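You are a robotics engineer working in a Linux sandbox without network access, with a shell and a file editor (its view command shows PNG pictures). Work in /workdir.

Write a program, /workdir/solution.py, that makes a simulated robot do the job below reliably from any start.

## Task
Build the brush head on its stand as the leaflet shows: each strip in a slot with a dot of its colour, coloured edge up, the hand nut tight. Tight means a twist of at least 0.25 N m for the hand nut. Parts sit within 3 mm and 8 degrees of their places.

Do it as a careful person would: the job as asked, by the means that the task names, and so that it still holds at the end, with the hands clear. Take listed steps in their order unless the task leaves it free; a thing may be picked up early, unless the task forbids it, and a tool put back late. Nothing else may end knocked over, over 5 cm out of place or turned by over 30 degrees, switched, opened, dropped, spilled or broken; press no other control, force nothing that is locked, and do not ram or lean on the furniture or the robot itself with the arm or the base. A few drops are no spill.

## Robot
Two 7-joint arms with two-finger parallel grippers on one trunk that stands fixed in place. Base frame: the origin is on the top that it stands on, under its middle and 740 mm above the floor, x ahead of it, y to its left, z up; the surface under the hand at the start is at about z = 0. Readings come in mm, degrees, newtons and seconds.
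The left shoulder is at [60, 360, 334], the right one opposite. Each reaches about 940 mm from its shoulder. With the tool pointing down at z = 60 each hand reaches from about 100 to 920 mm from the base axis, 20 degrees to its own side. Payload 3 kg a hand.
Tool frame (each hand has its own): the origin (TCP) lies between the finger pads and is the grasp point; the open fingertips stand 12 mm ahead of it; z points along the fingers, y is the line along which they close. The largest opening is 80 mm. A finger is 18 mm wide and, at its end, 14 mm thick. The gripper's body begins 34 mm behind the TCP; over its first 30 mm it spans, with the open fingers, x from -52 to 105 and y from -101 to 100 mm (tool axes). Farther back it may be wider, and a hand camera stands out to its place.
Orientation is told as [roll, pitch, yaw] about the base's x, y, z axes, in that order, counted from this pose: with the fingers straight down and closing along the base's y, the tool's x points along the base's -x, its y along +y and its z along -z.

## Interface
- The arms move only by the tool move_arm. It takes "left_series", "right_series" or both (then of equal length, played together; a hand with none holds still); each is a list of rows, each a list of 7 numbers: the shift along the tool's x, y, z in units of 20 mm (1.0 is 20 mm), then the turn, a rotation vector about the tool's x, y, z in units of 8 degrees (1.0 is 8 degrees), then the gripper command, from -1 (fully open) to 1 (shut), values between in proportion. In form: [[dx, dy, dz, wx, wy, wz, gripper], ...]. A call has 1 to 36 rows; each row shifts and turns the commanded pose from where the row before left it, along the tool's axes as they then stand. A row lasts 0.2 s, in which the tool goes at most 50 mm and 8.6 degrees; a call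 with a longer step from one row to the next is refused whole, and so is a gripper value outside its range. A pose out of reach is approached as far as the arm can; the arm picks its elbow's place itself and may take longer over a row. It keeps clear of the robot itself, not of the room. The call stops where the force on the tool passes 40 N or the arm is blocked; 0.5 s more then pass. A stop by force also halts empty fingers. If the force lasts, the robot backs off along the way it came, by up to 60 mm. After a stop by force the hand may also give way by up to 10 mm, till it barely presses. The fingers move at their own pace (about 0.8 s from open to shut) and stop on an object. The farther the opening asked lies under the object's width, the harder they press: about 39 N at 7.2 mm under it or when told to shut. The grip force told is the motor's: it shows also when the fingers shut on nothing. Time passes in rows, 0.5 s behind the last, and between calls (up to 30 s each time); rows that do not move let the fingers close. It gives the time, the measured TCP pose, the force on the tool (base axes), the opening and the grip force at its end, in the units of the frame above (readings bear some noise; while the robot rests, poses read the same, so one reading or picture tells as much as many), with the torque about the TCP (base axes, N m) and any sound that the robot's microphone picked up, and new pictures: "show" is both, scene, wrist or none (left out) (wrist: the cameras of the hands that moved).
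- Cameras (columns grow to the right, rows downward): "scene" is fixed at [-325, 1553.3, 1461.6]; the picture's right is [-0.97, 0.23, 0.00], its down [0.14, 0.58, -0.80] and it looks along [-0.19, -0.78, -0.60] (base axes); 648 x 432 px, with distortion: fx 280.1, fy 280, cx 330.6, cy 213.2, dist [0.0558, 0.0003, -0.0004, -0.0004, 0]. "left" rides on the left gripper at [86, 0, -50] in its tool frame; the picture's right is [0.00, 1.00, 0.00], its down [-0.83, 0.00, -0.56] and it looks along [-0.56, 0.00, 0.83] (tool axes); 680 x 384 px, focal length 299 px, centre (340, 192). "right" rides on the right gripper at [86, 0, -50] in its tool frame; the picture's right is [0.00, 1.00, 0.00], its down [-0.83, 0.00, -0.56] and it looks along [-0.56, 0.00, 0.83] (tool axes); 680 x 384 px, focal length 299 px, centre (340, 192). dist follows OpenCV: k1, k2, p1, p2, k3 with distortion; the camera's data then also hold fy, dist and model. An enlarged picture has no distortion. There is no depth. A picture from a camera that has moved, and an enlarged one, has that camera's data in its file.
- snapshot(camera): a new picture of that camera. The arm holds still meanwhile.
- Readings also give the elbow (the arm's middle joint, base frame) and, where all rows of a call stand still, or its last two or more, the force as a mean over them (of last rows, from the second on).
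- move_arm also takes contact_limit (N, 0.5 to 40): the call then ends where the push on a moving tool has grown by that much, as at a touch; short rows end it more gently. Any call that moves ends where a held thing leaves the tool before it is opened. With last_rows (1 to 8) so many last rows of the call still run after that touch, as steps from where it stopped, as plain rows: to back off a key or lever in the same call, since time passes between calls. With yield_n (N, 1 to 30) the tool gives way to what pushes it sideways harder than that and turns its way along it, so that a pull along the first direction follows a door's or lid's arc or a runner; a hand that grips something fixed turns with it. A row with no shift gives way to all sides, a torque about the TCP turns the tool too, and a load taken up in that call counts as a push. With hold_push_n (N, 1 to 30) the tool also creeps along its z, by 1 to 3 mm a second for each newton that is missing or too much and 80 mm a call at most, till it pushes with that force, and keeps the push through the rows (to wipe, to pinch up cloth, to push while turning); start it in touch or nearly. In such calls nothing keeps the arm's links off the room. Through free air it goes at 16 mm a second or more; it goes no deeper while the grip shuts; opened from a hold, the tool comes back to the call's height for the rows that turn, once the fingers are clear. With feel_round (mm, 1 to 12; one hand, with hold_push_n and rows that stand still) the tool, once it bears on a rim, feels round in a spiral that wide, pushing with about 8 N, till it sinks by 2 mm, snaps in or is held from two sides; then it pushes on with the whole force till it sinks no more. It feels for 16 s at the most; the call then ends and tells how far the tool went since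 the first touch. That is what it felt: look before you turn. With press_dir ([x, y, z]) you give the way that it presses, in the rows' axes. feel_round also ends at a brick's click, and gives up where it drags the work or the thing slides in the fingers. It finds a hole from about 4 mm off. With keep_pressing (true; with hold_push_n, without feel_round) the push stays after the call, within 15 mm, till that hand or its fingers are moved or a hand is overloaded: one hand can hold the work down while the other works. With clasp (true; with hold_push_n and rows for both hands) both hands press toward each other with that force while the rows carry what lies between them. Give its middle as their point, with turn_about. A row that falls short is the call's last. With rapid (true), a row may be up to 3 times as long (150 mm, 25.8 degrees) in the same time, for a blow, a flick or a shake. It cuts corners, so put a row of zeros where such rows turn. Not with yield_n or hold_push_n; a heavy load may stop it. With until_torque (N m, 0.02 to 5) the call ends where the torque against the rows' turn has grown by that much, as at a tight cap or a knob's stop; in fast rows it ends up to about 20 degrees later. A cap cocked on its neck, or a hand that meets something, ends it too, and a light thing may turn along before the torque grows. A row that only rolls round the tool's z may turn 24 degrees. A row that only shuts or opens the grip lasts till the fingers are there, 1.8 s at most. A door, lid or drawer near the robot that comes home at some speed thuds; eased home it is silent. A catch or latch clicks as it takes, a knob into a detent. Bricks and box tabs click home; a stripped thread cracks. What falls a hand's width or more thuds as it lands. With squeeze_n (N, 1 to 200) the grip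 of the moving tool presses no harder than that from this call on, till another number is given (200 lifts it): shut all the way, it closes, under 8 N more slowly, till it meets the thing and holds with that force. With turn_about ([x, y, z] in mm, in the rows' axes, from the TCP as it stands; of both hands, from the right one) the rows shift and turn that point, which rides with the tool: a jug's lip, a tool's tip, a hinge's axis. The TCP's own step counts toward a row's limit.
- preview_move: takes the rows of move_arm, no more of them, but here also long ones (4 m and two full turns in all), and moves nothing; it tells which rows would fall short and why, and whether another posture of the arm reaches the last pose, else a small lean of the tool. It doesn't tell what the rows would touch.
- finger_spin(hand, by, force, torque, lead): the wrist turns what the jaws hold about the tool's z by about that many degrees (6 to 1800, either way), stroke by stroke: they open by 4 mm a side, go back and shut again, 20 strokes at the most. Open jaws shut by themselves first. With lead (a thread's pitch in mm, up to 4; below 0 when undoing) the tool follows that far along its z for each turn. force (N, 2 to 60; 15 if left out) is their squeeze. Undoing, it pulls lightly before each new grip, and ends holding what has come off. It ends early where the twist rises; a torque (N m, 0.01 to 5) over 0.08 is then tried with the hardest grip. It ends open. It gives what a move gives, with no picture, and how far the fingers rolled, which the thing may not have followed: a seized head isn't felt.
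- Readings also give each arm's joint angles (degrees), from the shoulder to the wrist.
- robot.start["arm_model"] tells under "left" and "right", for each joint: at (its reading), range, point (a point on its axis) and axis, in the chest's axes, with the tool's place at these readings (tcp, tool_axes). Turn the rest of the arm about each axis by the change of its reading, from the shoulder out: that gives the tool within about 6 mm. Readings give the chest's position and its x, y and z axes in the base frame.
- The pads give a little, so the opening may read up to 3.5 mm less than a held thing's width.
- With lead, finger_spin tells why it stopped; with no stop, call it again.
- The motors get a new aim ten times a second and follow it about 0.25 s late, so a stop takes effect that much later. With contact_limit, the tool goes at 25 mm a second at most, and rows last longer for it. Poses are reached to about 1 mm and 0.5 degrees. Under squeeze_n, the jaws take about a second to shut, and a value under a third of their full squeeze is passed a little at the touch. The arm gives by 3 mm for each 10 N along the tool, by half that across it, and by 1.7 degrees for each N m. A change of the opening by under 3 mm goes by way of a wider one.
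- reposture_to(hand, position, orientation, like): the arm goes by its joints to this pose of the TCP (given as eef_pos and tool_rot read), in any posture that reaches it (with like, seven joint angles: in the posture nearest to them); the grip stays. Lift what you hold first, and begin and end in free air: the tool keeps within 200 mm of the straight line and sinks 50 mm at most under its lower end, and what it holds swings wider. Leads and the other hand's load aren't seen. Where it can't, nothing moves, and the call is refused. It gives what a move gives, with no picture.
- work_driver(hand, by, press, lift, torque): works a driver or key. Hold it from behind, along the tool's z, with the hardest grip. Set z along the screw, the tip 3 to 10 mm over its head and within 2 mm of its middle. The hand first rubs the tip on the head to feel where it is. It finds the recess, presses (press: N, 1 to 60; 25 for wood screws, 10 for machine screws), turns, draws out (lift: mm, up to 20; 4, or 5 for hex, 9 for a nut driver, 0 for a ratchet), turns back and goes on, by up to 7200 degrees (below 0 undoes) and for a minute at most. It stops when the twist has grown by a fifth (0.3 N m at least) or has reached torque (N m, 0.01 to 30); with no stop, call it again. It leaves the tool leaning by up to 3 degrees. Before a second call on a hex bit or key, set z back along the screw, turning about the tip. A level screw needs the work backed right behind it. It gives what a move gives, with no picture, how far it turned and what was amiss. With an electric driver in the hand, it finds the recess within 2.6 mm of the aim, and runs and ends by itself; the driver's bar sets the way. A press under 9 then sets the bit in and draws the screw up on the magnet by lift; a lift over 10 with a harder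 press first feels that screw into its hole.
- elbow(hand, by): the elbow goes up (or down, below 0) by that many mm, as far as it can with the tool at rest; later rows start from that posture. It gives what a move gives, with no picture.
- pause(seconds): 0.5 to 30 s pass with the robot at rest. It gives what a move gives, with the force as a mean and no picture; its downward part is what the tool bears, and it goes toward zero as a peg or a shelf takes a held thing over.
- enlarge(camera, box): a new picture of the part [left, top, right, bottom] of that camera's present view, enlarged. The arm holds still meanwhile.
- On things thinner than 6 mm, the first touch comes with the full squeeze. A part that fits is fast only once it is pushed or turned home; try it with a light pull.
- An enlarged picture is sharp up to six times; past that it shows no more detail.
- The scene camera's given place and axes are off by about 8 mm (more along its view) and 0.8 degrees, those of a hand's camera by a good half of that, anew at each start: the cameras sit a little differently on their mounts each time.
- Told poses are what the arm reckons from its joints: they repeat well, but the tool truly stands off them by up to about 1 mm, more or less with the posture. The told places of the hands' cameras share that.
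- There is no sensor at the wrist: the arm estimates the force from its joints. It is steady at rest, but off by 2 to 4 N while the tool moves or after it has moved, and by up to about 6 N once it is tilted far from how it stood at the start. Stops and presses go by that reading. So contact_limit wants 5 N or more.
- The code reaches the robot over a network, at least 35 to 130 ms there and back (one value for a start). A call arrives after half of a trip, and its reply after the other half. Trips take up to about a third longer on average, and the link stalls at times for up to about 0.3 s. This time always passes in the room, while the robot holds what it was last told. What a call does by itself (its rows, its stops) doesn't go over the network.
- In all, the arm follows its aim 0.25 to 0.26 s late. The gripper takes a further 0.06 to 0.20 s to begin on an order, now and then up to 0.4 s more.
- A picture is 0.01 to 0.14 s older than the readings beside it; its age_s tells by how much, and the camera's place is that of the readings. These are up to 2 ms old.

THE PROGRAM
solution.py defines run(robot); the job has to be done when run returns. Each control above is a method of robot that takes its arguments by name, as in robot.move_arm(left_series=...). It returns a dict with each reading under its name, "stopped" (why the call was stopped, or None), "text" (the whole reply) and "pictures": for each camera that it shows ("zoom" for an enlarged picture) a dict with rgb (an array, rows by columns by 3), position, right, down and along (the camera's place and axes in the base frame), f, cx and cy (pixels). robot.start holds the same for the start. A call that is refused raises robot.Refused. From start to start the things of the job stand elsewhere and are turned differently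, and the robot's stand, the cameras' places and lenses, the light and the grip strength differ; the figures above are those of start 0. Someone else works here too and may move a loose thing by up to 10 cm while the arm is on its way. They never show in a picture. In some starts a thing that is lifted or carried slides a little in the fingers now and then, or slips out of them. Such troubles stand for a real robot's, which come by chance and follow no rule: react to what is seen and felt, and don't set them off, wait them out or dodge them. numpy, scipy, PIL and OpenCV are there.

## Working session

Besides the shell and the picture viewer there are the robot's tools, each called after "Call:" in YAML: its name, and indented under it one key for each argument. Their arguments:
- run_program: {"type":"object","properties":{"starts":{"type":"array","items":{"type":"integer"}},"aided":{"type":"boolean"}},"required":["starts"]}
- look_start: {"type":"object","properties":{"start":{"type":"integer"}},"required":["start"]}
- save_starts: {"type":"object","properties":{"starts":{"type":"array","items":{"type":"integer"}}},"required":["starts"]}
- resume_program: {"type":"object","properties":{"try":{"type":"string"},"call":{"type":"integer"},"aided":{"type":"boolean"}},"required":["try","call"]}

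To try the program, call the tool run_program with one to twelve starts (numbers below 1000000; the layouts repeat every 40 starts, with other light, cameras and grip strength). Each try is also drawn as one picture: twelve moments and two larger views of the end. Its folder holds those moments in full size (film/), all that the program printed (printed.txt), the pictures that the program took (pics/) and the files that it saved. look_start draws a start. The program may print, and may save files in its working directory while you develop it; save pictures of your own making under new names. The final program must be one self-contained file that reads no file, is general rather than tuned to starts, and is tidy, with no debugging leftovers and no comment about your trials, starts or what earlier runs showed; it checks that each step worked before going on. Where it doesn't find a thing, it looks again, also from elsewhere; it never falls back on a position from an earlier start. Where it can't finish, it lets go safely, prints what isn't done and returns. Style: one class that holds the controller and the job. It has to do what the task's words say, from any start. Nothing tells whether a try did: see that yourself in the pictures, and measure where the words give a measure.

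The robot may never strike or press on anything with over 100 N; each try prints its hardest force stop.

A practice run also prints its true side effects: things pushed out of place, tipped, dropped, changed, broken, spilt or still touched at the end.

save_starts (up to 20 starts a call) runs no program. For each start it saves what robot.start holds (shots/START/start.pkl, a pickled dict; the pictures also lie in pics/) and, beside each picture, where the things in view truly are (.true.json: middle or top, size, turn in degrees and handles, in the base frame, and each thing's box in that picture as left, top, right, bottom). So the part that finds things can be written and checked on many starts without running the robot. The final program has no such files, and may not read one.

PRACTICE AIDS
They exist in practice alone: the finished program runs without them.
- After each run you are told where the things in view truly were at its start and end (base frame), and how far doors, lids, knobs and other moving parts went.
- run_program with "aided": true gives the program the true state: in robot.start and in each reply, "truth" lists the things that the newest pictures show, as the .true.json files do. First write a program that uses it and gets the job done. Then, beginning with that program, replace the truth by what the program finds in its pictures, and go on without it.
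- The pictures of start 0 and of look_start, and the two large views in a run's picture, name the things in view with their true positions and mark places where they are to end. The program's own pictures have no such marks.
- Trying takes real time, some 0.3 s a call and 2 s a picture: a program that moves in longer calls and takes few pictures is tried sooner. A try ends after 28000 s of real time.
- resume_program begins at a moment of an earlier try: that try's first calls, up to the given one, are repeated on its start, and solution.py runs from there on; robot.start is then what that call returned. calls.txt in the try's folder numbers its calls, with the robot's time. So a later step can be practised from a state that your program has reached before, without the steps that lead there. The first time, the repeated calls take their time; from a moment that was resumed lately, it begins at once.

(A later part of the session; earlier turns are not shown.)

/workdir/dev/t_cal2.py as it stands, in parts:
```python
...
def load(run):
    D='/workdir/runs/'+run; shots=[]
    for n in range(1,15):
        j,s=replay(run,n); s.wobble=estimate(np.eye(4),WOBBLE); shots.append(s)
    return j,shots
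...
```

View /tmp/a.png

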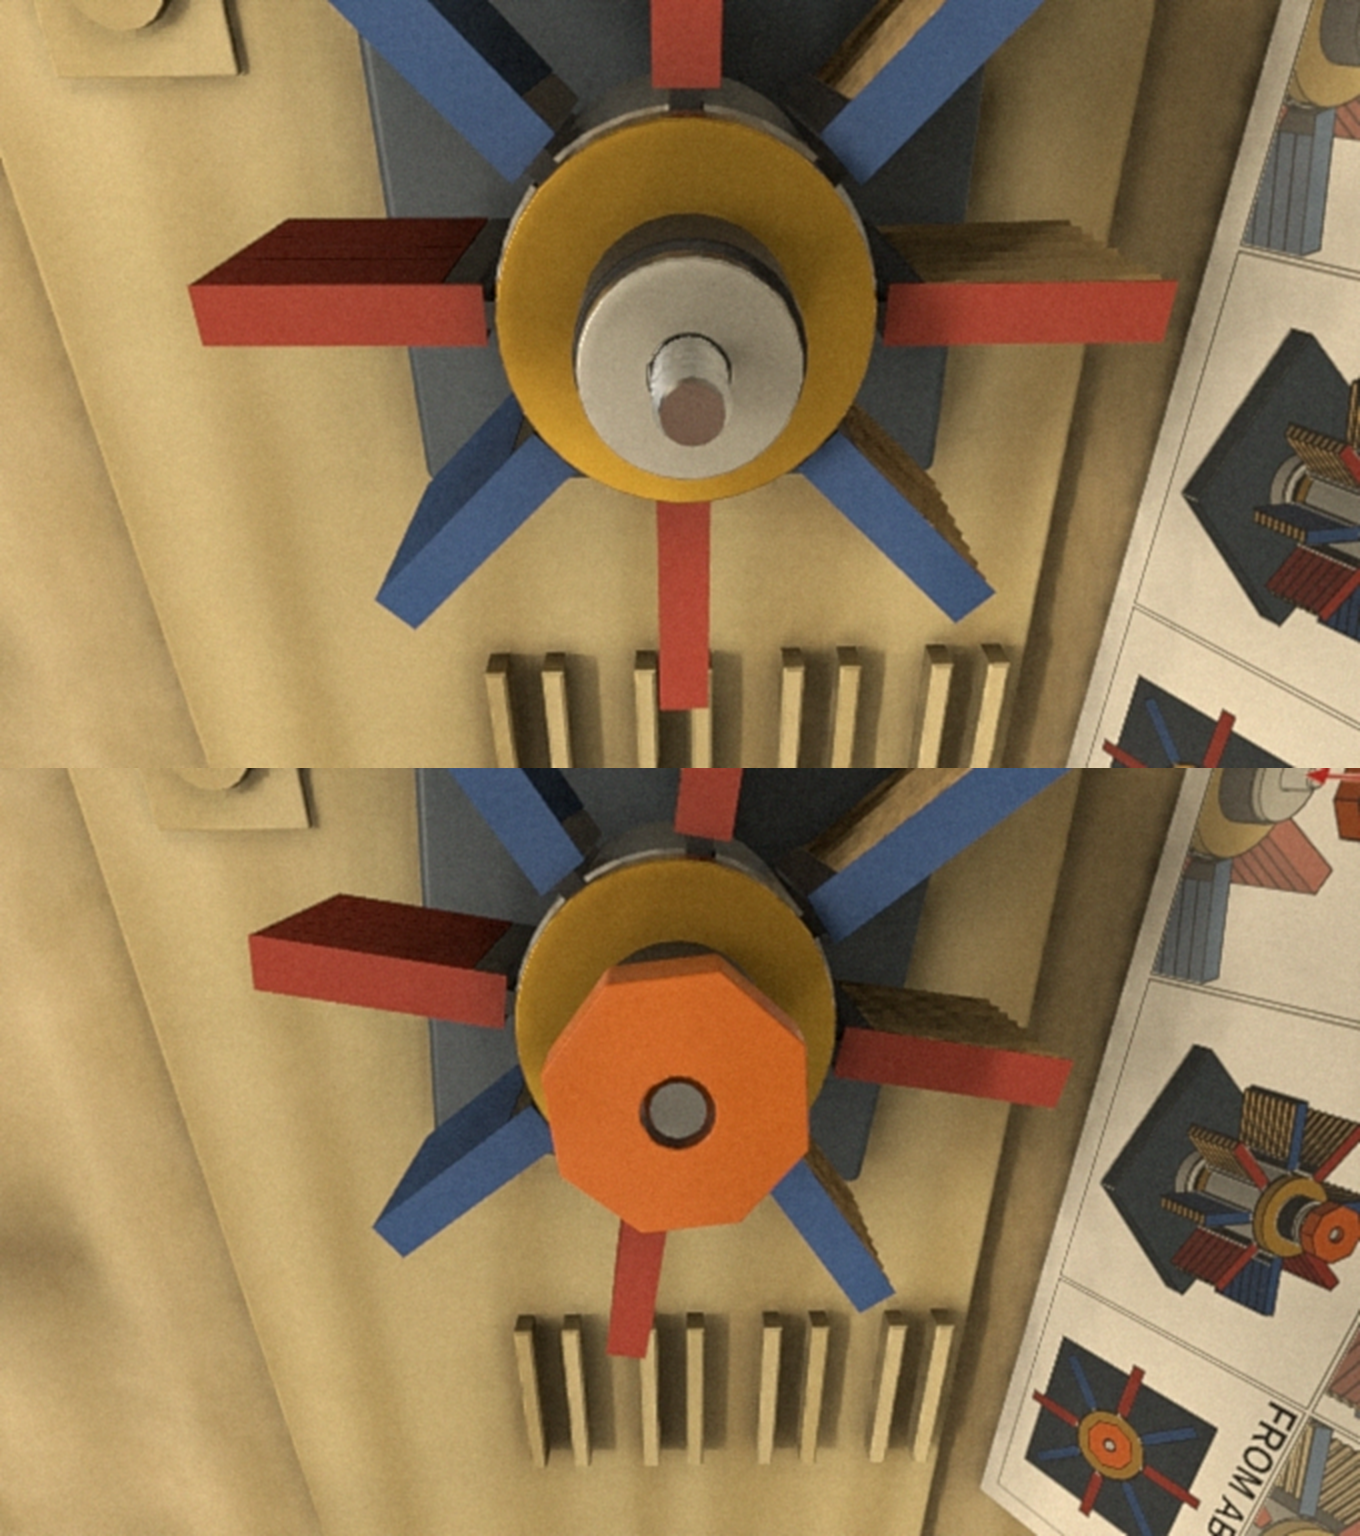

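```bash
cd /workdir && python3 - <<'E'
import json,numpy as np
d='runs/045_start1033/pics/'
def cast(n,pts,z,oy=0):
    c=json.load(open(d+n+'_zoom.json'))
    R=np.array([c['right'],c['down'],c['along']]).T; p=np.array(c['position'])
    px=(np.array(pts,float)-[0,oy])/2
    r=np.c_[(px-[c['cx'],c['cy']])/c['f'],np.ones(len(px))]@R.T
    return p+r*(z-p[2])/r[:,2:]
def ang(q):
    v=q[1]-q[0]; return (np.degrees(np.arctan2(v[1],v[0]))+45)%90-45
print('before: plate L',ang(cast('644',[(361,40),(430,468)],30)),'R',ang(cast('644',[(981,120),(934,462)],30)),'strips',ang(cast('644',[(191,286),(1177,281)],115)),'board',ang(cast('644',[(1152,0),(1005,768)],12)))
print('after: plate L',ang(cast('839',[(421,780),(437,1125)],30,768)),'R',ang(cast('839',[(925,885),(860,1172)],30,768)),'strips',ang(cast('839',[(250,937),(1073,1061)],115,768)),'board',ang(cast('839',[(1080,770),(920,1535)],12,768)))
E
sed -n 1,240p src/40_fit.py
```

```text
before: plate L 0.2099456253479417 R -0.4772382248350624 strips -0.7232172654588425 board 0.5761504409949936
after: plate L -6.744594915379025 R -6.039283809378915 strips -9.086431426330478 board -0.15621044766088232
    # ------------------------------------------------------------------ outlines of the things

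    @staticmethod
    def edges(starts, ends, first, second, spacing, smooth=False):
        """Samples along straight edges: point, direction, the normals of both faces, and 1 if only a silhouette."""
        rows = []
        for start, end, one, other in zip(*np.broadcast_arrays(*np.atleast_2d(starts, ends, first, second))):
            count = max(1, round(np.linalg.norm(end - start) / spacing))
            rows += [[*start + (end - start) * (k + 0.5) / count, *unit(end - start), *one, *other, smooth]
                     for k in range(count)]
        return np.array(rows)

    @staticmethod
    def polygon(radius, sides):
        """The corners of a regular polygon whose sides touch the circle, one of them on the x axis."""
        angles = (np.arange(sides) + 0.5) * 2 * np.pi / sides
        return radius / np.cos(np.pi / sides) * np.column_stack([np.cos(angles), np.sin(angles), 0 * angles])

    def loop(self, corners, face, spacing):
        """An outline that lies in a face, such as the rim of a hole."""
        return self.edges(corners, np.roll(corners, -1, 0), face, face, spacing)

    def prism(self, corners, low, high, spacing, underside=True):
        following = np.roll(corners, -1, 0)
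        sides = unit(np.cross(following - corners, Z))
        rows = [self.edges(corners + high * Z, following + high * Z, Z, sides, spacing),
                self.edges(corners + low * Z, corners + high * Z, np.roll(sides, 1, 0), sides, spacing, len(corners) > 8)]
        if underside:
            rows.append(self.edges(corners + low * Z, following + low * Z, -Z, sides, spacing))
        return np.vstack(rows)

    @staticmethod
    def turned(rows, count):
        """The samples repeated evenly round the z axis."""
        turns = [turn(Z, 360 * k / count)[:3, :3] for k in range(count)]
        return np.vstack([np.column_stack([(rows[:, :12].reshape(-1, 3) @ one.T).reshape(-1, 12), rows[:, 12]]) for one in turns])

    def hub_outline(self):
        radius, top = ROUND["hub"][0], ROUND["hub"][1] / 2 * Z
        slot = np.array([[28.9, 2.42, 0], [25.1, 2.42, 0], [24.7, 4.9, 0], [17.07, 4.9, 0]]) + top
        slot = np.vstack([slot, slot[::-1] * [1, -1, 1]])
        body = self.prism(self.polygon(radius, 40), -top[2], top[2], 6)
        body = body[(np.abs(wrap(np.degrees(np.arctan2(body[:, 1], body[:, 0])), 45)) > 3) | (body[:, 12] > 0)]
        lips = self.edges(slot[[0, -1]], slot[[0, -1]] - 2 * top, X, X, 8)
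        sector = np.vstack([self.edges(slot[:-1], slot[1:], Z, Z, 3), lips,
                            self.edges(slot[:-1] - 2 * top, slot[1:] - 2 * top, -Z, -Z, 3),
                            self.loop(self.polygon(2.75, 8) + DOT_RADIUS * X + top, Z, 3)])
        return np.vstack([body, self.turned(sector, 8), self.loop(self.polygon(6.3, 4) + top, Z, 3)])

    def strip_outline(self):
        top, bristle = STRIP[2] / 2, 4.4 * Y - 20.6 * Z
        rows = [self.edges(bristle - 9 * X, bristle + 27.7 * X, -Z, -Z, 4)]
        for side, lower_end, end in ((Y, -9.6, 27.7), (-Y, 28.8, 28.8)):
            cap, flap, head = 4.7 * side + top * Z, 4.5 * side - top * Z, 4.6 * side - 29 * X
            rows += [self.edges(cap - 16 * X, cap + 28.8 * X, Z, side, 3),
                     self.edges(flap - 16 * X, flap + lower_end * X, unit(Y / 4 - Z), side, min(4, (lower_end + 16) / 3)),
                     self.edges(flap - 9.6 * X, flap - 9.6 * X + (2 * top - 1) * Z, side, side, 4),
                     self.edges(flap + end * X, flap + end * X + 2 * top * Z, X, side, 4),
                     self.edges(head + (top - 0.25) * Z, head + (top - 0.25) * Z + 7 * X, Z, side, 2.5),
                     self.edges(head + (top - 0.25) * Z, head + (1.5 - top) * Z, -X, side, 4)]
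        for x, z, first, second in ((-16, top, Z, Z), (28.8, top, Z, X), (-29, top - 0.25, Z, -X),
                                    (-29, 0.45 - top, -Z, -X), (-9.6, -top, -Z, -Z), (28.3, 0.5 - top, X - Z, X - Z)):
            rows.append(self.edges(np.array([x, 4.6, z]), np.array([x, -4.6, z]), first, second, 1.5))
        return np.vstack(rows)

    def stand_outline(self):
        rounding, rows = 2.5, []
        for angle in np.radians(np.arange(15, 180, 30)):
            normals = [np.sin(a) * X + np.cos(a) * Z for a in (angle - np.pi / 12, angle + np.pi / 12)]
            middle = (65 - rounding) * X + (PLATE - rounding if angle < np.pi / 2 else rounding) * Z
            middle = middle + rounding * unit(sum(normals))
            rows.append(self.edges(middle - 60 * Y, middle + 60 * Y, *normals, 8, True))
        thread = self.prism(self.polygon(4.95, 16), SHOULDER, TIP - 3, 3, False)
        return np.vstack([self.turned(np.vstack(rows), 4), self.prism(self.polygon(22, 36), PLATE, COLLAR - 1, 6, False),
                          self.prism(self.polygon(6, 4), COLLAR, SHOULDER - 1.5, 6, False), thread[thread[:, 12] > 0],
                          self.prism(self.polygon(4.1, 16), TIP - 1.8, TIP, 2)])

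    def round_outline(self, kind):
        radius, top = ROUND[kind][0] - CHAMFER[kind], ROUND[kind][1] / 2 - CHAMFER[kind]
        rows = [self.loop(self.polygon(BORE[kind], 24) + top * face, face, 3) for face in (Z, -Z)]
        if kind == "nut":
            rows += [self.prism(self.polygon(radius * np.cos(np.pi / 8), 8), top - 10.55, top, 3),
                     self.loop(self.polygon(12, 24) - top * Z, -Z, 3)]
        else:
            rows.append(self.prism(self.polygon(radius, 40), -top, top, 3))
        return np.vstack(rows)

    def outline(self, kind):
        if kind not in self.outlines:
            special = {"red": self.strip_outline, "blue": self.strip_outline, "hub": self.hub_outline, "stand": self.stand_outline}
            self.outlines[kind] = special[kind]() if kind in special else self.round_outline(kind)
        return self.outlines[kind]

    # ------------------------------------------------------------------ fitting outlines to pictures

    def facing(self, shot, kind, pose):
        """The samples of an outline that are turned to the camera."""
        rows = self.outline(kind)
        sight = unit((inv(pose) @ self.camera(shot))[:3, 3] - rows[:, :3])
        one, other = (rows[:, 6:9] * sight).sum(1), (rows[:, 9:12] * sight).sum(1)
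        shown = np.where(rows[:, 12] > 0, one * other < 0, np.maximum(one, other) > 0.12)
        return rows[shown & (np.abs((rows[:, 3:6] * sight).sum(1)) < 0.97)]

    def finger_solids(self, shot):
        blocks = ((3, 9, 7, 7, 9), (-14, 10, 13, 7, 9), (-30, 11, 20, 7, 9))
        return [self.solid(shot.tool @ shift(0, side * (shot.opening / 2 + out), z), half_x, half_y, half_z)
                for side in (1, -1) for z, half_x, out, half_y, half_z in blocks]

    def in_view(self, shot, points, screens):
        """Which points lie in the picture with none of the solids before them."""
        pixels, eye = self.project(shot, points), self.camera(shot)[:3, 3]
        shown = ((pixels > 4) & (pixels < np.array(shot.image.shape[1::-1]) - 5)).all(1)
        rays = points[shown, None] + unit(eye - points[shown])[:, None] * np.arange(3, 150, 3.0)[:, None]
        if shown.any():
            near = [solid for solid in screens if self.gap(rays[:, ::6], [solid]).min() < 10]
            shown[shown] = self.gap(rays, near).min(1) > -0.4
        ahead = apply(inv(self.camera(shot)), points)
        on_hand = apply(inv(shot.tool), eye + unit(points - eye)[:, None] * np.arange(50, 135, 3.0)[:, None])
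        fingers = self.gap(apply(shot.tool, on_hand), self.finger_solids(shot)) < 0.6
        before = np.arange(50, 135, 3.0) < np.linalg.norm(ahead, axis=1)[:, None] - 2
        return shown & (ahead[:, 2] > 20) & ~(fingers & before).any(1)

    def visible(self, shot, part):
        rows = self.facing(shot, part.kind, part.pose)
        screens = self.things(without=[part] if part.kind != "stand" else []) + self.racks() + [self.plate()]
        if self.held is not None and self.held is not part and self.held.hand == shot.hand:
            screens += self.part_solids(self.held.kind, shot.tool @ self.held.in_hand)
        return rows[self.in_view(shot, apply(part.pose, rows[:, :3]), screens)]

    def trace(self, shot, pose, rows):
        """The samples' pixels, their unit normals in the picture, and the pixels to a mm."""
        points = apply(pose, rows[:, :3])
        pixels = self.project(shot, points)
        along = unit(self.project(shot, points + rows[:, 3:6] @ pose[:3, :3].T) - pixels)
        return pixels, along[:, ::-1] * [1, -1], shot.f / np.linalg.norm(pose[:3, 3] - self.camera(shot)[:3, 3])

    def match(self, shot, part, rows, reach):
        """The picture's nearest clear edge within reach mm of each sample."""
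        pixels, normals, scale = self.trace(shot, part.pose, rows)
        span = max(reach * scale, 2.0)
        offsets = np.arange(-np.ceil(span) - 2, np.ceil(span) + 2.1, 1.0)
        beside = np.linspace(-1, 1, 5)[:, None, None, None] * np.clip(0.7 * scale, 0.7, 4) * normals[:, None, ::-1] * [1, -1]
        grid = (pixels[:, None] + offsets[:, None] * normals[:, None] + beside).astype(np.float32)
        profile = np.mean([cv2.remap(shot.image, *np.moveaxis(layer, -1, 0), cv2.INTER_CUBIC, borderMode=cv2.BORDER_REPLICATE)
                           for layer in grid], 0)
        slope = np.linalg.norm(profile[:, 2:] - profile[:, :-2], axis=2)
        before, here, after = slope[:, :-2], slope[:, 1:-1], slope[:, 2:]
        contrast = here / (profile[:, 2:-2].mean(2) + 40)
        merit = np.sqrt(np.minimum(contrast, 0.6)) * np.exp(-(offsets[2:-2] / span) ** 2)
        merit *= (here >= before) & (here > after) & (contrast > 0.05)
        best = np.arange(len(rows)), merit.argmax(1)
        offset = offsets[2:-2][best[1]] + 0.5 * (before - after)[best] / np.minimum((before - 2 * here + after)[best], -1e-6)
        found = merit[best] > 0
        return Record(shot=shot, part=part, points=rows[found, :3], normals=normals[found], scale=scale, span=span,
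                      pixels=(pixels + offset[:, None] * normals)[found], count=len(rows),
                      strength=np.minimum(contrast[best][found] / 0.15, 1))

    def coarse_match(self, shot, part):
        """The part's outline as a whole, matched to where it lies best on the picture's edges."""
        rows = self.facing(shot, part.kind, part.pose)[::6]
        pixels, normals, scale = self.trace(shot, self.rank_poses(shot, part.kind, [part.pose], 26)[0][1], rows)
        return Record(shot=shot, part=part, points=rows[:, :3], normals=normals, scale=scale, span=50 * scale, pixels=pixels,
                      strength=1.0)

    def misfit(self, match):
        """How far, in pixels, each matched sample lies from its edge."""
        return ((self.project(match.shot, apply(match.part.pose, match.points)) - match.pixels) * match.normals).sum(1)

    def adjust(self, matches, unknowns):
        """One robust Gauss-Newton step of the unknown poses, each held by its prior."""
        place = {id(unknown): slice(6 * i, 6 * i + 6) for i, unknown in enumerate(unknowns)}
        weights = np.concatenate([np.concatenate([u.sigma[:3], np.radians(u.sigma[3:])]) ** -2.0 for u in unknowns])
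        drifts = [inv(unknown.prior) @ unknown.pose for unknown in unknowns]
        normal = np.diag(weights)
        slope = weights * np.concatenate([[*d[:3, 3], *Rotation.from_matrix(d[:3, :3]).as_rotvec()] for d in drifts])
        for match in matches:
            shot, relative = match.shot, inv(self.camera(match.shot)) @ match.part.pose
            local, error = apply(relative, match.points), self.misfit(match)
            pull = shot.f / local[:, 2:] * np.column_stack([match.normals, -(match.normals * local[:, :2]).sum(1) / local[:, 2]])
            own = pull @ relative[:3, :3]
            seen = -np.hstack([pull, np.cross(local, pull)])
            blocks = [(place.get(id(unknown)), block) for unknown, block in (
                (match.part, np.hstack([own, np.cross(match.points, own)])), (shot.wobble, seen), (self.lens[shot.hand], seen))]
            noise = np.hypot(0.25, 0.08 * match.scale) * np.sqrt(max(1, len(error) / 25))
            weight = match.strength / (1 + (error / (0.3 * match.span)) ** 2) ** 2 / noise ** 2
            for rows, one in (block for block in blocks if block[0]):
                slope[rows] += one.T @ (weight * error)
                for columns, other in (block for block in blocks if block[0]):
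                    normal[rows, columns] += one.T @ (weight[:, None] * other)
        for unknown, step in zip(unknowns, np.linalg.solve(normal, -slope).reshape(-1, 6)):
            unknown.pose = unknown.pose @ shift(*step[:3]) @ turn(step[3:], np.degrees(1))

    def fit(self, shots, parts, reaches, also=()):
        """Moves the parts (and also the other unknowns) till their outlines lie on the pictures' edges.

        Each part gets the share of its visible outline that was found.
        """
        for reach in reaches:
            seen = [(shot, part, self.visible(shot, part)) for shot in shots for part in parts]
            matches = [self.match(shot, part, rows, reach) for shot, part, rows in seen if len(rows) >= 12]
            for _ in range(3):
                self.adjust(matches, [*parts, *also])
        for part in parts:
            own = [match for match in matches if match.part is part]
            found = sum(match.strength[np.abs(self.misfit(match)) < 0.7 + 0.25 * match.scale].sum() for match in own)
            part.seen = sum(match.count for match in own)
            part.share = found / max(part.seen, 1)
```

```bash
cd /workdir && ls -d runs/03[3-9]* runs/04[0-4]* | tr '\n' ' '; echo; cat dev/x_bare.py; for d in runs/043*; do echo == $d; cat $d/printed.txt | cut -c1-260 | head -70; done
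```

```text
runs/033_start121 runs/034_start156 runs/035_start121 runs/036_start156 runs/037_start156 runs/038_start156 runs/039_start1 runs/039_start13 runs/039_start3 runs/039_start4 runs/039_start6 runs/040_start13 runs/040_start17 runs/040_start20 runs/040_start21 runs/040_start25 runs/040_start3 runs/040_start32 runs/040_start34 runs/040_start4 runs/041_start17 runs/041_start3 runs/041_start4 runs/042_start17 runs/042_start3 runs/042_start4 runs/043_start25 runs/043_start4 runs/044_start1 runs/044_start12 runs/044_start13 runs/044_start14 runs/044_start16 runs/044_start17 runs/044_start19 runs/044_start2 runs/044_start21 runs/044_start25 runs/044_start3 runs/044_start4 
VAR = {}
LISTS = {4: ('washer', 'nut'), 5: ('washer', 'flange', 'nut'), 1: ('ring', 'flange', 'hub', 'flange', 'ring', 'nut'), 2: ('ring', 'flange', 'hub', 'flange', 'ring', 'washer', 'nut'),
         3: ('ring', 'ring', 'flange', 'hub', 'flange', 'washer', 'nut')}
class Probe(DevJob):
    def tr(s, hand): return {t['name']: t for t in s.robot.snapshot(camera=hand)['truth']}
    def st(s, hand):
        y = s.tr(hand); g = lambda n: y[n]['yaw'] if n in y else np.nan
        return np.array([g('hand nut'), g('thick washer'), g('slotted hub')], float), int(y['hand nut']['centre'][2]), int(y['thick washer']['centre'][2]) if 'thick washer' in y else 0
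    def seats(s, kind):
        if kind == 'nut': return [s.stand.pose @ shift(z=140) @ turn(Z, yaw) for yaw in range(0, 360, 30)]
        if s.var > 3 and kind in ('washer', 'flange'): return [s.stand.pose @ shift(z={'washer': 128, 'flange': 134}[kind]) @ turn(Z, yaw) for yaw in range(0, 360, 30)]
        return super().seats(kind)
    def lower_onto(s, seat):
        if s.held.kind != 'flange' or s.var != 5: return super().lower_onto(seat)
        hand = s.held.hand; _, over, last = s.mount_path('flange', seat, s.held.in_hand)
        s.move(hand, over, 25); s.move(hand, shift(z=26) @ last, 10); s.home_in(hand, shift(z=20) @ last, 3); s.home_in(hand, last, 1.8, contact_limit=7)
        return True
    def tighten(s, hand, seat):
        arm = s.arm[hand]
        limit = arm.high[6] if arm.axes[6] @ arm.tool[:3, 2] > 0 else arm.low[6]
        room = lambda: abs(limit - s.joints(hand)[6]) - 6
        st = lambda: s.st(hand)
        S = Record(tot=0.0, last=st()[0][0], w0=st()[0][1])
        print('variant', s.var, hand, 'on tip', st(), 'grip', s.now[hand + '_gripper_force'])
        def note(a):
            r = st(); y = r[0][0]; S.tot += a + wrap(S.last - y - a); S.last = y; return r
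        for i in range(1 if s.var == 5 else 5):
            s.now = s.robot.finger_spin(hand=hand, by=400, force=15, torque=0.3, lead=1.5)
            s.aim[hand], s.jaw[hand] = s.tcp(hand), s.now[hand + '_opening']
            r = note(400); print('%d:z%d%s' % (S.tot, r[1], '!' * bool(s.now['stopped'])), end=' ')
            if s.now['stopped']: print(s.now['stopped']); break
        xy = s.tcp(hand)[:2, 3].copy()
        def roll(a):
            n = int(np.ceil(abs(a) / 23 + 1e-6)); poses = [s.aim[hand] @ turn(Z, a * (k + 1) / n) for k in range(n)]
            s.now = s.robot.move_arm(**{hand + '_series': s.rows(hand, poses)}); s.aim[hand] = poses[-1]
            assert not s.now['stopped'], s.now['stopped']
        def grip(want, off=8):
            s.set_jaws(hand, 50); roll(room() - want)
            h = yaw_of(s.aim[hand]); y = st()[0][0]
            pose = turn(Z, h + wrap(y + off - h, 45) + 180) @ DOWN; pose[:3, 3] = *xy, 160.46 - S.tot / 240 + 7
            s.move(hand, pose, 5); s.set_jaws(hand, 0)
        S.zs = None
        def step(a):
            s.move(hand, s.aim[hand] @ turn(Z, a)); t = s.twist(hand); b = S.tot; r = note(a)
            zs = '' if r[1:] == S.zs else '(z%d/%d)' % r[1:]; S.zs = r[1:]
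            print('%d%s:%d%s' % (S.tot, '' if np.isnan(r[0][1]) else 'w%d' % wrap(S.w0 - r[0][1]), 100 * t, zs), end=' ')
            return (S.tot - b) / a, t
        def slow(a, n):
            poses = [s.aim[hand] @ turn(Z, a * (k + 1) / n) for k in range(n)]
            s.now = s.robot.move_arm(**{hand + '_series': s.rows(hand, poses)}); s.aim[hand] = poses[-1]
            first = s.now[hand + '_ft_torque'][2]
            t = np.mean([s.robot.pause(seconds=0.5)[hand + '_ft_torque'][2] for _ in range(2)]); b = S.tot; r = note(a)
            print('%dw%d:%d/%d' % (S.tot, wrap(S.w0 - r[0][1]), 100 * first, 100 * t), end=' ')
            return (S.tot - b) / a, t
        def back():
            print('\n  back', end=' '); grip(100, 0); print('zero %.2f' % s.twist(hand), end=' ')
            for i in range(14): slow(-0.6, 6)
            for i in range(4): slow(-7, 36)
        grip(280); print('\nslow', end=' ')
        for i in range(3): step(25)
        for i in range(14):
            share, t = slow(14, 36)
            if share < 0.4 or t > 0.6: break
        back()
        print('\nfast', end=' '); grip(200)
        for i in range(10):
            share, t = step(20)
            if (share < 0.4 and i) or t > 0.6: break
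        back()
        s.set_jaws(hand, 54)
        raise KeyboardInterrupt
    def run(s):
        s.var = VAR.get(s.now['left_eef_pos'][0], 2)
        s.survey()
        try:
            for kind in LISTS[s.var]: s.do_step(kind)
        except KeyboardInterrupt: pass
DevJob = Probe
== runs/043_start25
variant 2 right on tip (array([-23.,   5.,   0.]), 160, 142) grip 43.4
402:z159 803:z157 1204:z155 1604:z154 2004:z152 
slow 2030w0:0(z152/142) 2055w0:-15 2079w0:6 2094w0:27/18 2107w1:43/23 2120w1:57/25 2124w1:36/32 
  back zero 0.05 2124w1:-16/-13 2123w1:-20/-15 2122w1:-49/-26 2122w1:-32/-29 2121w1:-32/-21 2121w1:-24/-9 2120w1:-48/-32 2120w1:-32/-32 2119w1:-51/-39 2118w1:-26/-5 2118w1:-40/-23 2117w1:-16/-11 2116w1:-43/-17 2116w1:-5/-9 2109w0:-37/-18 2102w0:-28/-24 2095w0:
fast 2108w0:10 2122w0:28 2123w0:29 
  back zero -0.05 2122w0:-28/-3 2122w0:-31/-25 2121w0:-26/-32 2120w0:-55/-33 2120w0:-24/-27 2119w0:-50/-27 2119w0:-30/0 2118w0:-42/-20 2118w0:-23/2 2117w0:-36/-24 2116w-1:-34/-12 2115w-1:-38/-26 2115w-1:-33/-21 2114w-1:-69/-38 2108w-1:-25/-10 2100w-1:-32/-15 2
== runs/043_start4
variant 2 left on tip (array([-157.,  122.,  -91.]), 160, 142) grip 42.8
399:z159 797:z157 1197:z156 1598:z154 1998:z152 
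slow 2023w0:5(z152/142) 2048w0:1 2073w0:-15 2087w1:2/-1 2100w4:9/4 2114w7:1/-2 2128w10:5/-3 2141w13:15/8 2155w16:13/8 2169w20:12/2 2182w25:9/-2 2194w30:14/3 2207w35:20/7 2217w41:-1/-5 2225w45:34/21 2236w51:99/87 
  back zero -0.06 2236w50:-11/-7 2235w50:-22/-18 2235w49:-23/-18 2234w49:-20/-20 2233w48:-21/-14 2233w48:-6/-14 2232w47:-17/-15 2232w47:-11/-6 2231w46:-15/-8 2231w46:-5/-4 2230w45:-8/-1 2229w45:-7/-7 2229w44:-4/-3 2228w44:-13/-14 2221w39:-19/-18 2214w33:1/7 22
fast 2221w27:9(z151/141) 2236w28:96 
  back zero -0.09 2236w28:-15/-11 2235w28:-15/-9 2235w27:-13/-3 2234w27:-10/-4 2233w26:-6/-1 2233w26:-8/-5 2232w25:-10/-9 2232w25:-17/-8 2231w24:-18/-6 2231w24:-8/-4 2230w23:-5/0 2229w23:0/1 2229w23:-11/-3 2228w22:-5/1 2221w18:-14/-6 2214w14:-8/3 2208w10:-20/-
```

```bash
cd /workdir && cat dev/x_sel.py; cat dev/hook.py | head -80
```

```text
PLANS = [['w+x', 'w-x', 'w+y', 'w-y', 'r', 'f'], ['none', 'w0', 'w0', 'r', 'r', 'p'], ['r', 'w-y', 'f', 'w+x', 'w0', 'wd'],
         ['f', 'p', 'wd', 'w-x', 'w+y', 'r'], ['wd', 'wd', 'r', 'f', 'w0', 'none'], ['p', 'w+y', 'w0', 'f', 'w-x', 'wd']]
class Probe(DevJob):
    def tr(s, hand):
        t = s.robot.snapshot(camera=hand)['truth']; out = {}
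        for one in sorted(t, key=lambda one: one['centre'][2]): out[one['name']] = one
        return out
    def room(s, hand, sense=1):
        arm = s.arm[hand]
        limit = arm.high[6] if sense * (arm.axes[6] @ arm.tool[:3, 2]) > 0 else arm.low[6]
        return abs(limit - s.joints(hand)[6]) - 7
    def strokes(s, hand, total):
        sense, left = np.sign(total), abs(total)
        def turns(a, lead, g):
            n = int(np.ceil(abs(a) / 23)); return [[0, 0, lead * a / n / 240 / 20, 0, 0, a / n / 8, g]] * n
        while left > 1:
            a = max(min(left, s.room(hand, sense)), 0); left -= a
            back = 45 * int((s.room(hand, -sense) + a) / 45) if left > 1 else 0
            half = [[0, 0, sense * a / 480 / 20, 0, 0, 0, 1]]
            rows = half + (turns(sense * a, 0, 1) if a > 0 else []) + half
            if back: rows += [[0, 0, 0, 0, 0, 0, -0.3]] * 2 + turns(-sense * back, 0, -0.3) + [[0, 0, 0, 0, 0, 0, -0.3]]
            s.now = s.robot.move_arm(**{hand + '_series': [[float(v) for v in r] for r in rows]})
            if s.now['stopped']: print('[%s]' % s.now['stopped'][:70], end=''); s.aim[hand] = s.tcp(hand); s.set_jaws(hand, 0); return
            s.aim[hand] = s.aim[hand] @ shift(z=sense * a / 240) @ turn(Z, sense * (a - back))
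            s.set_jaws(hand, 0)
    def treat(s, hand, how):
        if how == 'none': return
        ways = s.plan_mount(hand, 'washer', DOWN @ shift(z=-8))
        way = next((w for w in ways if s.enter(w)), None)
        if way is None: print('noway', end=' '); return
        s.settle(hand); s.look_at_stand(hand)
        z = {'w': 141.1, 'r': 131.0, 'f': 117.5, 'p': 146.0}[how[0]]
        s.set_jaws(hand, {'w': 44, 'r': 44, 'f': 70, 'p': 14}[how[0]])
        at = shift(*s.stand.pose[:3, 3] + z * Z) @ turn(Z, yaw_of(way.path[1] @ DOWN) + s.rng.uniform(-9, 9)) @ DOWN
        s.move(hand, shift(z=40) @ at, 15); s.move(hand, shift(z=4) @ at, 5, contact_limit=10); s.home_in(hand, at, 1); s.home_in(hand, at, 1)
        if how == 'p':
            s.move(hand, shift(z=-14) @ at, 1, contact_limit=32)
        else:
            s.set_jaws(hand, 0)
            if how in ('r', 'f', 'wd'): s.move(hand, shift(z=3) @ s.aim[hand], 1)
            s.move(hand, s.aim[hand] @ turn(Z, s.rng.uniform(-18, 18)))
            if how[1:2] in ('+', '-'): s.move(hand, shift(*(1.2 if how[1] == '+' else -1.2) * np.eye(3)['xy'.index(how[2])]) @ s.aim[hand], 0.5)
            s.set_jaws(hand, 70 if how == 'f' else 44)
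        s.move(hand, shift(z=55) @ at, 10); s.move(hand, way.path[0], 25); s.settle(hand)
        s.close_shot(hand, s.stand.pose[:3, 3] + 132 * Z, 24)
    def leave_on_stand(s, part, way, seat):
        if part.kind != 'nut': return super().leave_on_stand(part, way, seat)
        hand = part.hand
        if s.held is None: return False
        y0 = s.tr(hand)['hand nut']['yaw']; xy = s.aim[hand][:2, 3].copy()
        s.now = s.robot.finger_spin(hand=hand, by=100, force=15, torque=0.3, lead=1.5); s.aim[hand], s.jaw[hand] = s.tcp(hand), s.now[hand + '_opening']
        def grip():
            nut = s.tr(hand)['hand nut']; h = yaw_of(s.aim[hand])
            pose = turn(Z, h + wrap(nut['yaw'] - h, 45) + 180) @ DOWN; pose[:3, 3] = *xy, nut['centre'][2] + 7
            s.set_jaws(hand, 52); s.move(hand, pose, 5); s.set_jaws(hand, 0)
            return nut
        grip(); s.strokes(hand, 1850)
        s.now = s.robot.finger_spin(hand=hand, by=600, force=15, torque=0.5, lead=1.5); s.aim[hand], s.jaw[hand] = s.tcp(hand), s.now[hand + '_opening']
        stop = '' if 'rose' in (s.now['stopped'] or '') else '?' + str(s.now['stopped'])[:20]
        nut = grip()
        print('%s w%s r%s f%s h%s=%d/%d%s' % (s.how, *s.yaws, nut['centre'][2], 2160 + wrap(y0 - nut['yaw']), stop), end=' | ')
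        s.say('RESULT', s.how, s.yaws, nut['centre'][2], 2160 + wrap(y0 - nut['yaw']))
        if not s.todo: s.set_jaws(hand, 54); raise KeyboardInterrupt
        s.strokes(hand, -1900)
        s.spin(hand, -1, 1.0); s.set_jaws(hand, 0)
        if not s.move(hand, shift(z=36) @ s.aim[hand], 5, contact_limit=12): print('stuck'); raise KeyboardInterrupt
        s.rise(hand)
        s.how = s.todo.pop(0); s.treat(s.other(hand), s.how)
        return s.mount_held('nut')
    def lower_onto(s, seat):
        if s.held.kind == 'nut':
            t = s.tr(s.held.hand); g = lambda n: int(t[n]['yaw']) if n in t and t[n]['centre'][2] > 85 else '?'
            s.yaws = [g(n) for n in ('thick washer', 'spacer ring', 'end flange', 'slotted hub')]
        return super().lower_onto(seat)
    def run(s):
        key = int(abs(s.now['left_eef_pos'][0]) * 10 + abs(s.now['right_eef_pos'][1]) * 10)
        s.rng = np.random.default_rng(key); s.todo = list(PLANS[key % 6]); s.how = 'base'
        s.survey()
        try:
            for kind in ('ring', 'flange', 'hub', 'flange', 'ring', 'washer', 'nut'): s.do_step(kind)
        except KeyboardInterrupt: pass
DevJob = Probe
import time as _time, traceback as _tb, pickle as _pk, builtins as _bi
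np.set_printoptions(precision=1, suppress=True, linewidth=200)
_K = {'end flange': 'flange', 'hand nut': 'nut', 'slotted hub': 'hub', 'spacer ring': 'ring', 'thick washer': 'washer',
      'red brush strip': 'red', 'blue brush strip': 'blue', 'dressing stand': 'stand'}
def _vec(p): return np.array([*p[:3, 3], *Rotation.from_matrix(p[:3, :3]).as_rotvec(degrees=True)])
def _fmt(v):
    if isinstance(v, Record):
        if hasattr(v, 'kind'): return '<%s %s t%.0f y%.0f s%.2f/%d>' % (v.kind, v.pose[:3, 3], tilt_of(v.pose), yaw_of(v.pose), v.share, v.seen)
        if hasattr(v, 'path'): return '<way %s c%.0f %s lean%.0f yaw%.0f>' % (v.hand, v.cost, v.path[-1][:3, 3], 180 - tilt_of(v.path[-1]), yaw_of(v.path[-1] @ DOWN))
        if hasattr(v, 'image'): return '<shot %s>' % getattr(v, 'n', '')
        return '<rec>'
    if isinstance(v, np.ndarray): return str(v[:3, 3]) if v.shape == (4, 4) else str(v) if v.size < 8 else '<arr>'
    if isinstance(v, (list, tuple)): return '[%d: %s]' % (len(v), _fmt(v[0])) if len(v) > 3 else '(' + ','.join(map(_fmt, v)) + ')'
    if isinstance(v, float): return '%.2f' % v
    return str(v)
class DevJob(BrushHeadJob):
    def __init__(s, robot):
        s.log = open('log.txt', 'w'); s.depth = 0; s.truth = {}; s.nshot = 0; s.ncall = 0; s.last_truth = []
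        class P:
            Refused = robot.Refused; start = robot.start
            def __getattr__(_, n):
                def f(**k):
                    s.ncall += 1
                    try: o = getattr(robot, n)(**k)
                    except robot.Refused as e: s.say('REFUSED', n, str(e)[:200]); raise
                    if o.get('truth'): s.last_truth = o['truth']
                    if n == 'preview_move':
                        if 'fall short' in o['text']: s.say('preview', o['text'][:200].replace('\n', ' '))
                    else:
                        snd = [l for l in o['text'].split('\n') if 'sound' in l or 'heard' in l]
                        if o.get('stopped') or snd:
                            h = k.get('hand') or ('left' if 'left_series' in k else 'right')
                            s.say('  !', n, o.get('stopped'), snd, o[h + '_eef_pos'], o[h + '_force'], o[h + '_opening'])
                    return o
                return f
        super().__init__(P())
    def say(s, *a): _bi.print('%6.1f %4d' % (s.now['t'], s.ncall), ' ' * s.depth, *a, file=s.log, flush=True)
    def shot(s, hand, picture):
        r = super().shot(hand, picture); s.nshot += 1; r.n = s.nshot; r.truth = s.last_truth
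        d = dict(vars(r)); d['image'] = np.asarray(picture['rgb'], np.uint8)
        d['state'] = dict(lens=s.lens, stand=s.stand, board=s.board, leaflet=s.leaflet, loose=s.loose, built=s.built, held=s.held, wood=s.wood,
                          parked=s.parked, builders=s.builders, now={k: v for k, v in s.now.items() if k not in ('pictures', 'arm_model', 'truth')})
        _pk.dump(d, open('s%03d.pkl' % r.n, 'wb'))
        return r
    def fit(s, shots, parts, reaches, also=()):
        super().fit(shots, parts, reaches, also)
        if len(shots) <= 2 and len(parts) == 1:
            p = parts[0]; near = [t for t in shots[0].truth if _K.get(t['name']) == p.kind]
            c = p.pose[:3, 3] + (73 * Z if p.kind == 'stand' else 0)
            t = min(near, key=lambda t: np.linalg.norm(c - t['centre'])) if near else None
            s.say('fit', [x.n for x in shots], _fmt(p), 'd', _vec(inv(p.prior) @ p.pose), '' if t is None else 'err %s t%s' % (c - t['centre'], t.get('tilt')))
            s.fits.append(([x.n for x in shots], p.kind, p.pose.copy(), p.share))
    fits = []
def _traced(name):
    inner = getattr(DevJob, name)
    def f(s, *a, **k):
        t0 = _time.process_time(); quiet = name in _QUIET
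        if not quiet: s.say('>', name, *map(_fmt, a))
        s.depth += 1
        try: r = inner(s, *a, **k)
        finally: s.depth -= 1
        extra = ''
        if name == 'look_in_hand' and s.held is not None: extra = _vec(DOWN @ s.held.in_hand)
        if name in ('holds', 'set_jaws'): extra = (s.now['left_opening'], s.now['right_opening'])
        if name == 'move': extra = (s.now[a[0] + '_eef_pos'], s.now[a[0] + '_force'])
        if name in ('holds', 'in_reach') and r or name == 'move' and r and not k: return r
        s.say('=' if quiet else '<', name, *(map(_fmt, a) if quiet else ()), '->', _fmt(r), extra, '(%.1fs)' % (_time.process_time() - t0))
        return r
    setattr(DevJob, name, f)
_QUIET = 'plan_drag choose_set_down plan_fetch plan_shift plan_mount plan_set_down go_look go_see spot_kit spot_leaflet holds move enter stays_in_reach is_seen swing'.split()
for _n in _QUIET + ('find_kit calibrate survey clear_the_way do_step examine search pick look_again look_in_hand mount_held lower_onto '
                    'close_in lift drag leave_on_stand check_seat find_on_stand set_down shift_part look_at_stand look_at_hub spin tighten nut_stands_fast withdraw').split() + globals().get('_MORE', []):
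    if hasattr(DevJob, _n): _traced(_n)
def run(robot):
    job = DevJob(robot)
    _pk.dump({k: v for k, v in robot.start.items()}, open('start.pkl', 'wb'))
    try: job.run()
    except Exception: job.say(_tb.format_exc()); print(_tb.format_exc()[-600:])
    _pk.dump(job.fits, open('fits.pkl', 'wb'))
    print('t=%.0f calls=%d shots=%d cpu=%.0f' % (job.now['t'], job.ncall, job.nshot, _time.process_time()))
```

```bash
cd /workdir && for d in runs/041* runs/042*; do echo == $d; cat $d/printed.txt | cut -c1-700 | head -12; done
```

```text
== runs/041_start17
[hand for hand in HANDS if self.plan_mount(hand, "ring", DOWN)]
                                               ~~~~~~~~~~~~~~~^^^^^^^^^^^^^^^^^^^^
  File "solution.py", line 2139, in f
    try: r = inner(s, *a, **k)
             ~~~~~^^^^^^^^^^^^
  File "solution.py", line 1422, in plan_mount
    seats = self.seats(kind)
  File "solution.py", line 2172, in seats
    if s.var > 3: return [s.stand.pose @ shift(z={'washer': 128, 'flange': 134}[kind]) @ turn(Z, yaw) for yaw in range(0, 360, 30)]
                                                 ~~~~~~~~~~~~~~~~~~~~~~~~~~~~~~^^^^^^
KeyError: 'ring'

== runs/041_start3
[hand for hand in HANDS if self.plan_mount(hand, "ring", DOWN)]
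                                               ~~~~~~~~~~~~~~~^^^^^^^^^^^^^^^^^^^^
  File "solution.py", line 2139, in f
    try: r = inner(s, *a, **k)
             ~~~~~^^^^^^^^^^^^
  File "solution.py", line 1422, in plan_mount
    seats = self.seats(kind)
  File "solution.py", line 2172, in seats
    if s.var > 3: return [s.stand.pose @ shift(z={'washer': 128, 'flange': 134}[kind]) @ turn(Z, yaw) for yaw in range(0, 360, 30)]
                                                 ~~~~~~~~~~~~~~~~~~~~~~~~~~~~~~^^^^^^
KeyError: 'ring'

== runs/041_start4
[hand for hand in HANDS if self.plan_mount(hand, "ring", DOWN)]
                                               ~~~~~~~~~~~~~~~^^^^^^^^^^^^^^^^^^^^
  File "solution.py", line 2139, in f
    try: r = inner(s, *a, **k)
             ~~~~~^^^^^^^^^^^^
  File "solution.py", line 1422, in plan_mount
    seats = self.seats(kind)
  File "solution.py", line 2172, in seats
    if s.var > 3: return [s.stand.pose @ shift(z={'washer': 128, 'flange': 134}[kind]) @ turn(Z, yaw) for yaw in range(0, 360, 30)]
                                                 ~~~~~~~~~~~~~~~~~~~~~~~~~~~~~~^^^^^^
KeyError: 'ring'

== runs/042_start17
variant 5 left on tip (array([  -8.,  -96., -124.]), 160, 140) grip 25.8
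397:z159 
fwd 413w0:0(z159/140) 428w0:6 443w0:-3 458w0:7 473w0:5 488w0:13(z158/140) 503w0:1 518w0:17 533w0:7 548w0:12 563w0:10 578w0:2 593w0:11 608w3:20 623w17:12 638w31:0 653w46:17 668w51:14 
fwd 683w58:4 698w65:23 713w72:10 728w78:17(z157/140) 743w83:21 758w90:3 773w95:6 788w102:1 803w109:17 818w115:10 833w121:14 848w127:9 863w134:9 878w140:15 893w147:-8 908w152:1 923w159:20 938w164:0 
fwd 953w170:16 968w177:8(z156/140) 983w-176:9 998w-171:20 1013w-165:16 1028w-159:-7 1043w-153:10 1058w-147:21 1073w-142:17 1088w-135:17 1103w-129:3 1118w-123:1 1133w-117:19 1148w-110:14 1163w-105:-1 1178w-98:4 1193w-92:-3 1208w-85:21(z155/140) 
fwd 1223w-79:-4 1238w-73:5 1253w-66:14 1268w-60:27 1283w-53:8 1298w-47:13 1313w-36:14 1328w-24:16 1343w-8:4 1358w7:18 1373w21:17 1388w37:21 1403w51:11 1417w66:10 1432w81:15 1447w96:-2(z154/140) 1462w111:8 1477w126:3 
  back 1473w122:22 1471w120:14 1469w118:6 1467w116:15 1463w114:13 1459w114:3 1451w107:5 1443w104:5 1427w95:6(z155/140) 1411w90:5 1371w73:6 
fwd 1313w14:1 1328w20:-3 1343w28:13 1358w42:14 1373w57:17 1388w72:19 1403w87:12 1418w102:13 1433w117:16 1448w132:22(z154/140) 1463w147:3 1478w162:9 1493w177:11 1508w-168:8 1523w-153:17 1538w-138:11 1553w-123:12 1568w-108:16 
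fwd 1573w-91:-3 1588w-76:16 1603w-60:16 1618w-45:11 1633w-30:20 1647w-15:12 1662w0:10 1677w15:17(z153/140) 1692w29:23 1707w45:22 1722w60:28 1737w74:24 1752w89:13 1767w105:16 1782w119:6 1797w134:-4 1812w149:-3 1827w164:11 
fwd 2006w8:14(z154/140) 2021w23:8 2035w38:15 2050w53:7(z153/140) 2065w68:5 2079w83:13 2094w98:18 2109w113:7 2123w128:10 2138w143:18 2153w158:26 2168w173:27 2183w-172:13 2198w-157:19 2212w-142:24 2227w-127:25 2242w-112:13 2257w-99:37 
fwd 2259w-101:49 2274w-87:53 2286w-75:53(z152/140) 2292w-68:48 2295w-66:35 
  back 2300w-57:-5(z152/139) 2298w-59:2 2297w-60:-14 2295w-61:-6(z152/140) 2293w-62:-18 2289w-66:-24 2281w-73:-13(z153/140) 2273w-81:-6 2257w-97:-4 2241w-113:6 2200w-153:3 t=1231 calls=1225 shots=54 cpu=69
== runs/042_start3
variant 4 right on tip (array([-96., -65., 178.]), 160, 140) grip 39.2
396:z159 796:z157 1197:z156 1597:z154 1997:z152 
fwd 2012w0:0(z152/140) 2027w0:-5 2042w0:-5 2057w0:4 2073w0:-5 2088w0:-18 2103w0:-4 2118w0:7 2133w0:4 2148w0:-17 2163w0:-18(z151/140) 2178w0:-3 2193w0:-5 2208w0:-9 2223w0:0 2238w0:-4 2253w0:-4 2268w0:7 
fwd 2283w0:1 2298w0:-4 2313w0:-6 2328w0:-8 2343w0:-12 2358w0:-2 2373w0:-13 2388w0:0 2403w0:10(z150/140) 2417w0:-10 2432w0:10 2447w0:9 2462w0:-2 2477w0:-5 2492w0:-7 2507w0:-4 2522w-1:-15 2537w0:3 
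fwd 2552w0:30 2565w0:65 2565w0:14 2565w0:-29 
  back 2564w0:-15 2563w0:-25 2561w0:-36 2560w-1:-33 2555w-1:-34 2551w-1:-24 2543w-1:-18 2535w-1:-5 2519w-1:3 2503w-1:11 2463w-1:-3 
fwd 2478w-1:-5 2493w-1:-18 2508w-1:-7 2523w-1:-15 2538w-1:14 2552w-1:36 2552w-1:12 2556w-1:40 
  back 2555w-1:-33 2553w-1:-29 2551w-1:-17 2549w-1:-15 2545w-1:-13 2541w-1:-16 2533w-1:-10 2525w-1:-2 2509w-1:0 2493w-1:0 2453w-1:-8 t=989 calls=712 shots=51 cpu=50
== runs/042_start4
variant 5 left on tip (array([ 52.,  29., -50.]), 160, 140) grip 42.5
401:z159 
fwd 416w0:-2(z159/140) 430w0:2 445w0:3 460w0:-7 475w0:13 490w0:5(z158/140) 505w0:4 520w0:17 535w0:0 550w0:-10 565w0:5 580w0:-5 595w0:-11 610w5:8 625w20:6 639w34:5 654w49:5 668w62:-5 
fwd 682w76:12 697w84:19 712w88:8 728w94:6(z157/140) 743w100:12 758w106:-4 773w110:5 788w116:6 803w123:2 818w127:7 833w132:11 848w138:-1 863w145:-4 878w151:3 893w156:1 908w161:-4 923w165:0 938w171:-2 
fwd 953w-178:4 968w-163:6(z156/140) 983w-148:9 998w-133:0 1012w-118:2 1027w-103:0 1042w-88:2 1057w-73:5 1071w-58:6 1087w-43:20 1102w-28:2 1116w-13:-4 1131w2:9 1145w17:-9 1160w32:-9 1175w47:-5 1190w62:3 1204w77:1 
fwd 1210w86:5(z155/140) 1225w101:2 1240w116:9 1255w131:-6 1270w146:-4 1285w161:21 1300w176:1 1315w-169:0 1330w-154:0 1345w-139:8 1360w-124:-8 1375w-109:-9 1390w-94:8 1406w-79:16 1421w-64:-11 1436w-49:3 1451w-34:11(z154/140) 1466w-19:6 
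  back 1434w-39:-4(z155/140) 1432w-42:3 1430w-44:2 1429w-45:6 1425w-49:2 1421w-53:13 1413w-61:-2 1405w-68:-2 1390w-82:-1 1374w-95:6 1334w-114:-6 
fwd 1253w167:0 1268w-178:1 1283w-163:-1 1298w-148:1 1313w-133:3 1328w-118:13 1343w-103:-2 1358w-88:9 1373w-73:5 1388w-58:4 1403w-43:15 1418w-28:17 1433w-13:-4 1448w2:7(z154/140) 1463w17:5 1478w32:9 1493w47:-8 1508w62:9 
fwd 1684w-81:15(z155/140) 1699w-66:4 1714w-51:15 1729w-36:13 1744w-21:21 1758w-6:23 1773w9:4 1787w24:20 1802w39:3(z154/140) 1817w54:6 1832w69:2 1847w84:4 1861w99:-1 1876w114:6 1891w129:-2 1906w144:3 1921w159:5 1936w174:11 
fwd 2072w-23:9(z155/140) 2087w-9:10 2103w6:9 2117w21:2 2132w36:13 2147w51:-2 2162w66:15(z154/140) 2177w81:4 2191w96:6 2206w111:5 2221w126:11 2236w141:8 2251w156:3 2266w171:-4 2281w-174:13 2295w-159:-8 2310w-144:9 2324w-129:5 
fwd 2441w-4:-3(z155/140) 2456w11:9 2470w26:14 2485w41:2 2500w56:7 2515w71:20 2529w86:1(z154/140) 2544w101:-2 2559w116:9 2574w131:-3 2588w146:4 2603w161:15 2618w176:10 2633w-169:0 2648w-154:10 2663w-139:9 2677w-124:-13 2692w-109:10 
  back 2648w-156:-11 2645w-156:0 2643w-156:9 2641w-157:0 2637w-159:10 2633w-161:7 2625w-165:3 2617w-169:0 2601w-175:8 2585w177:-5 2545w162:-17 t=1431 calls=1326 shots=62 cpu=67
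```

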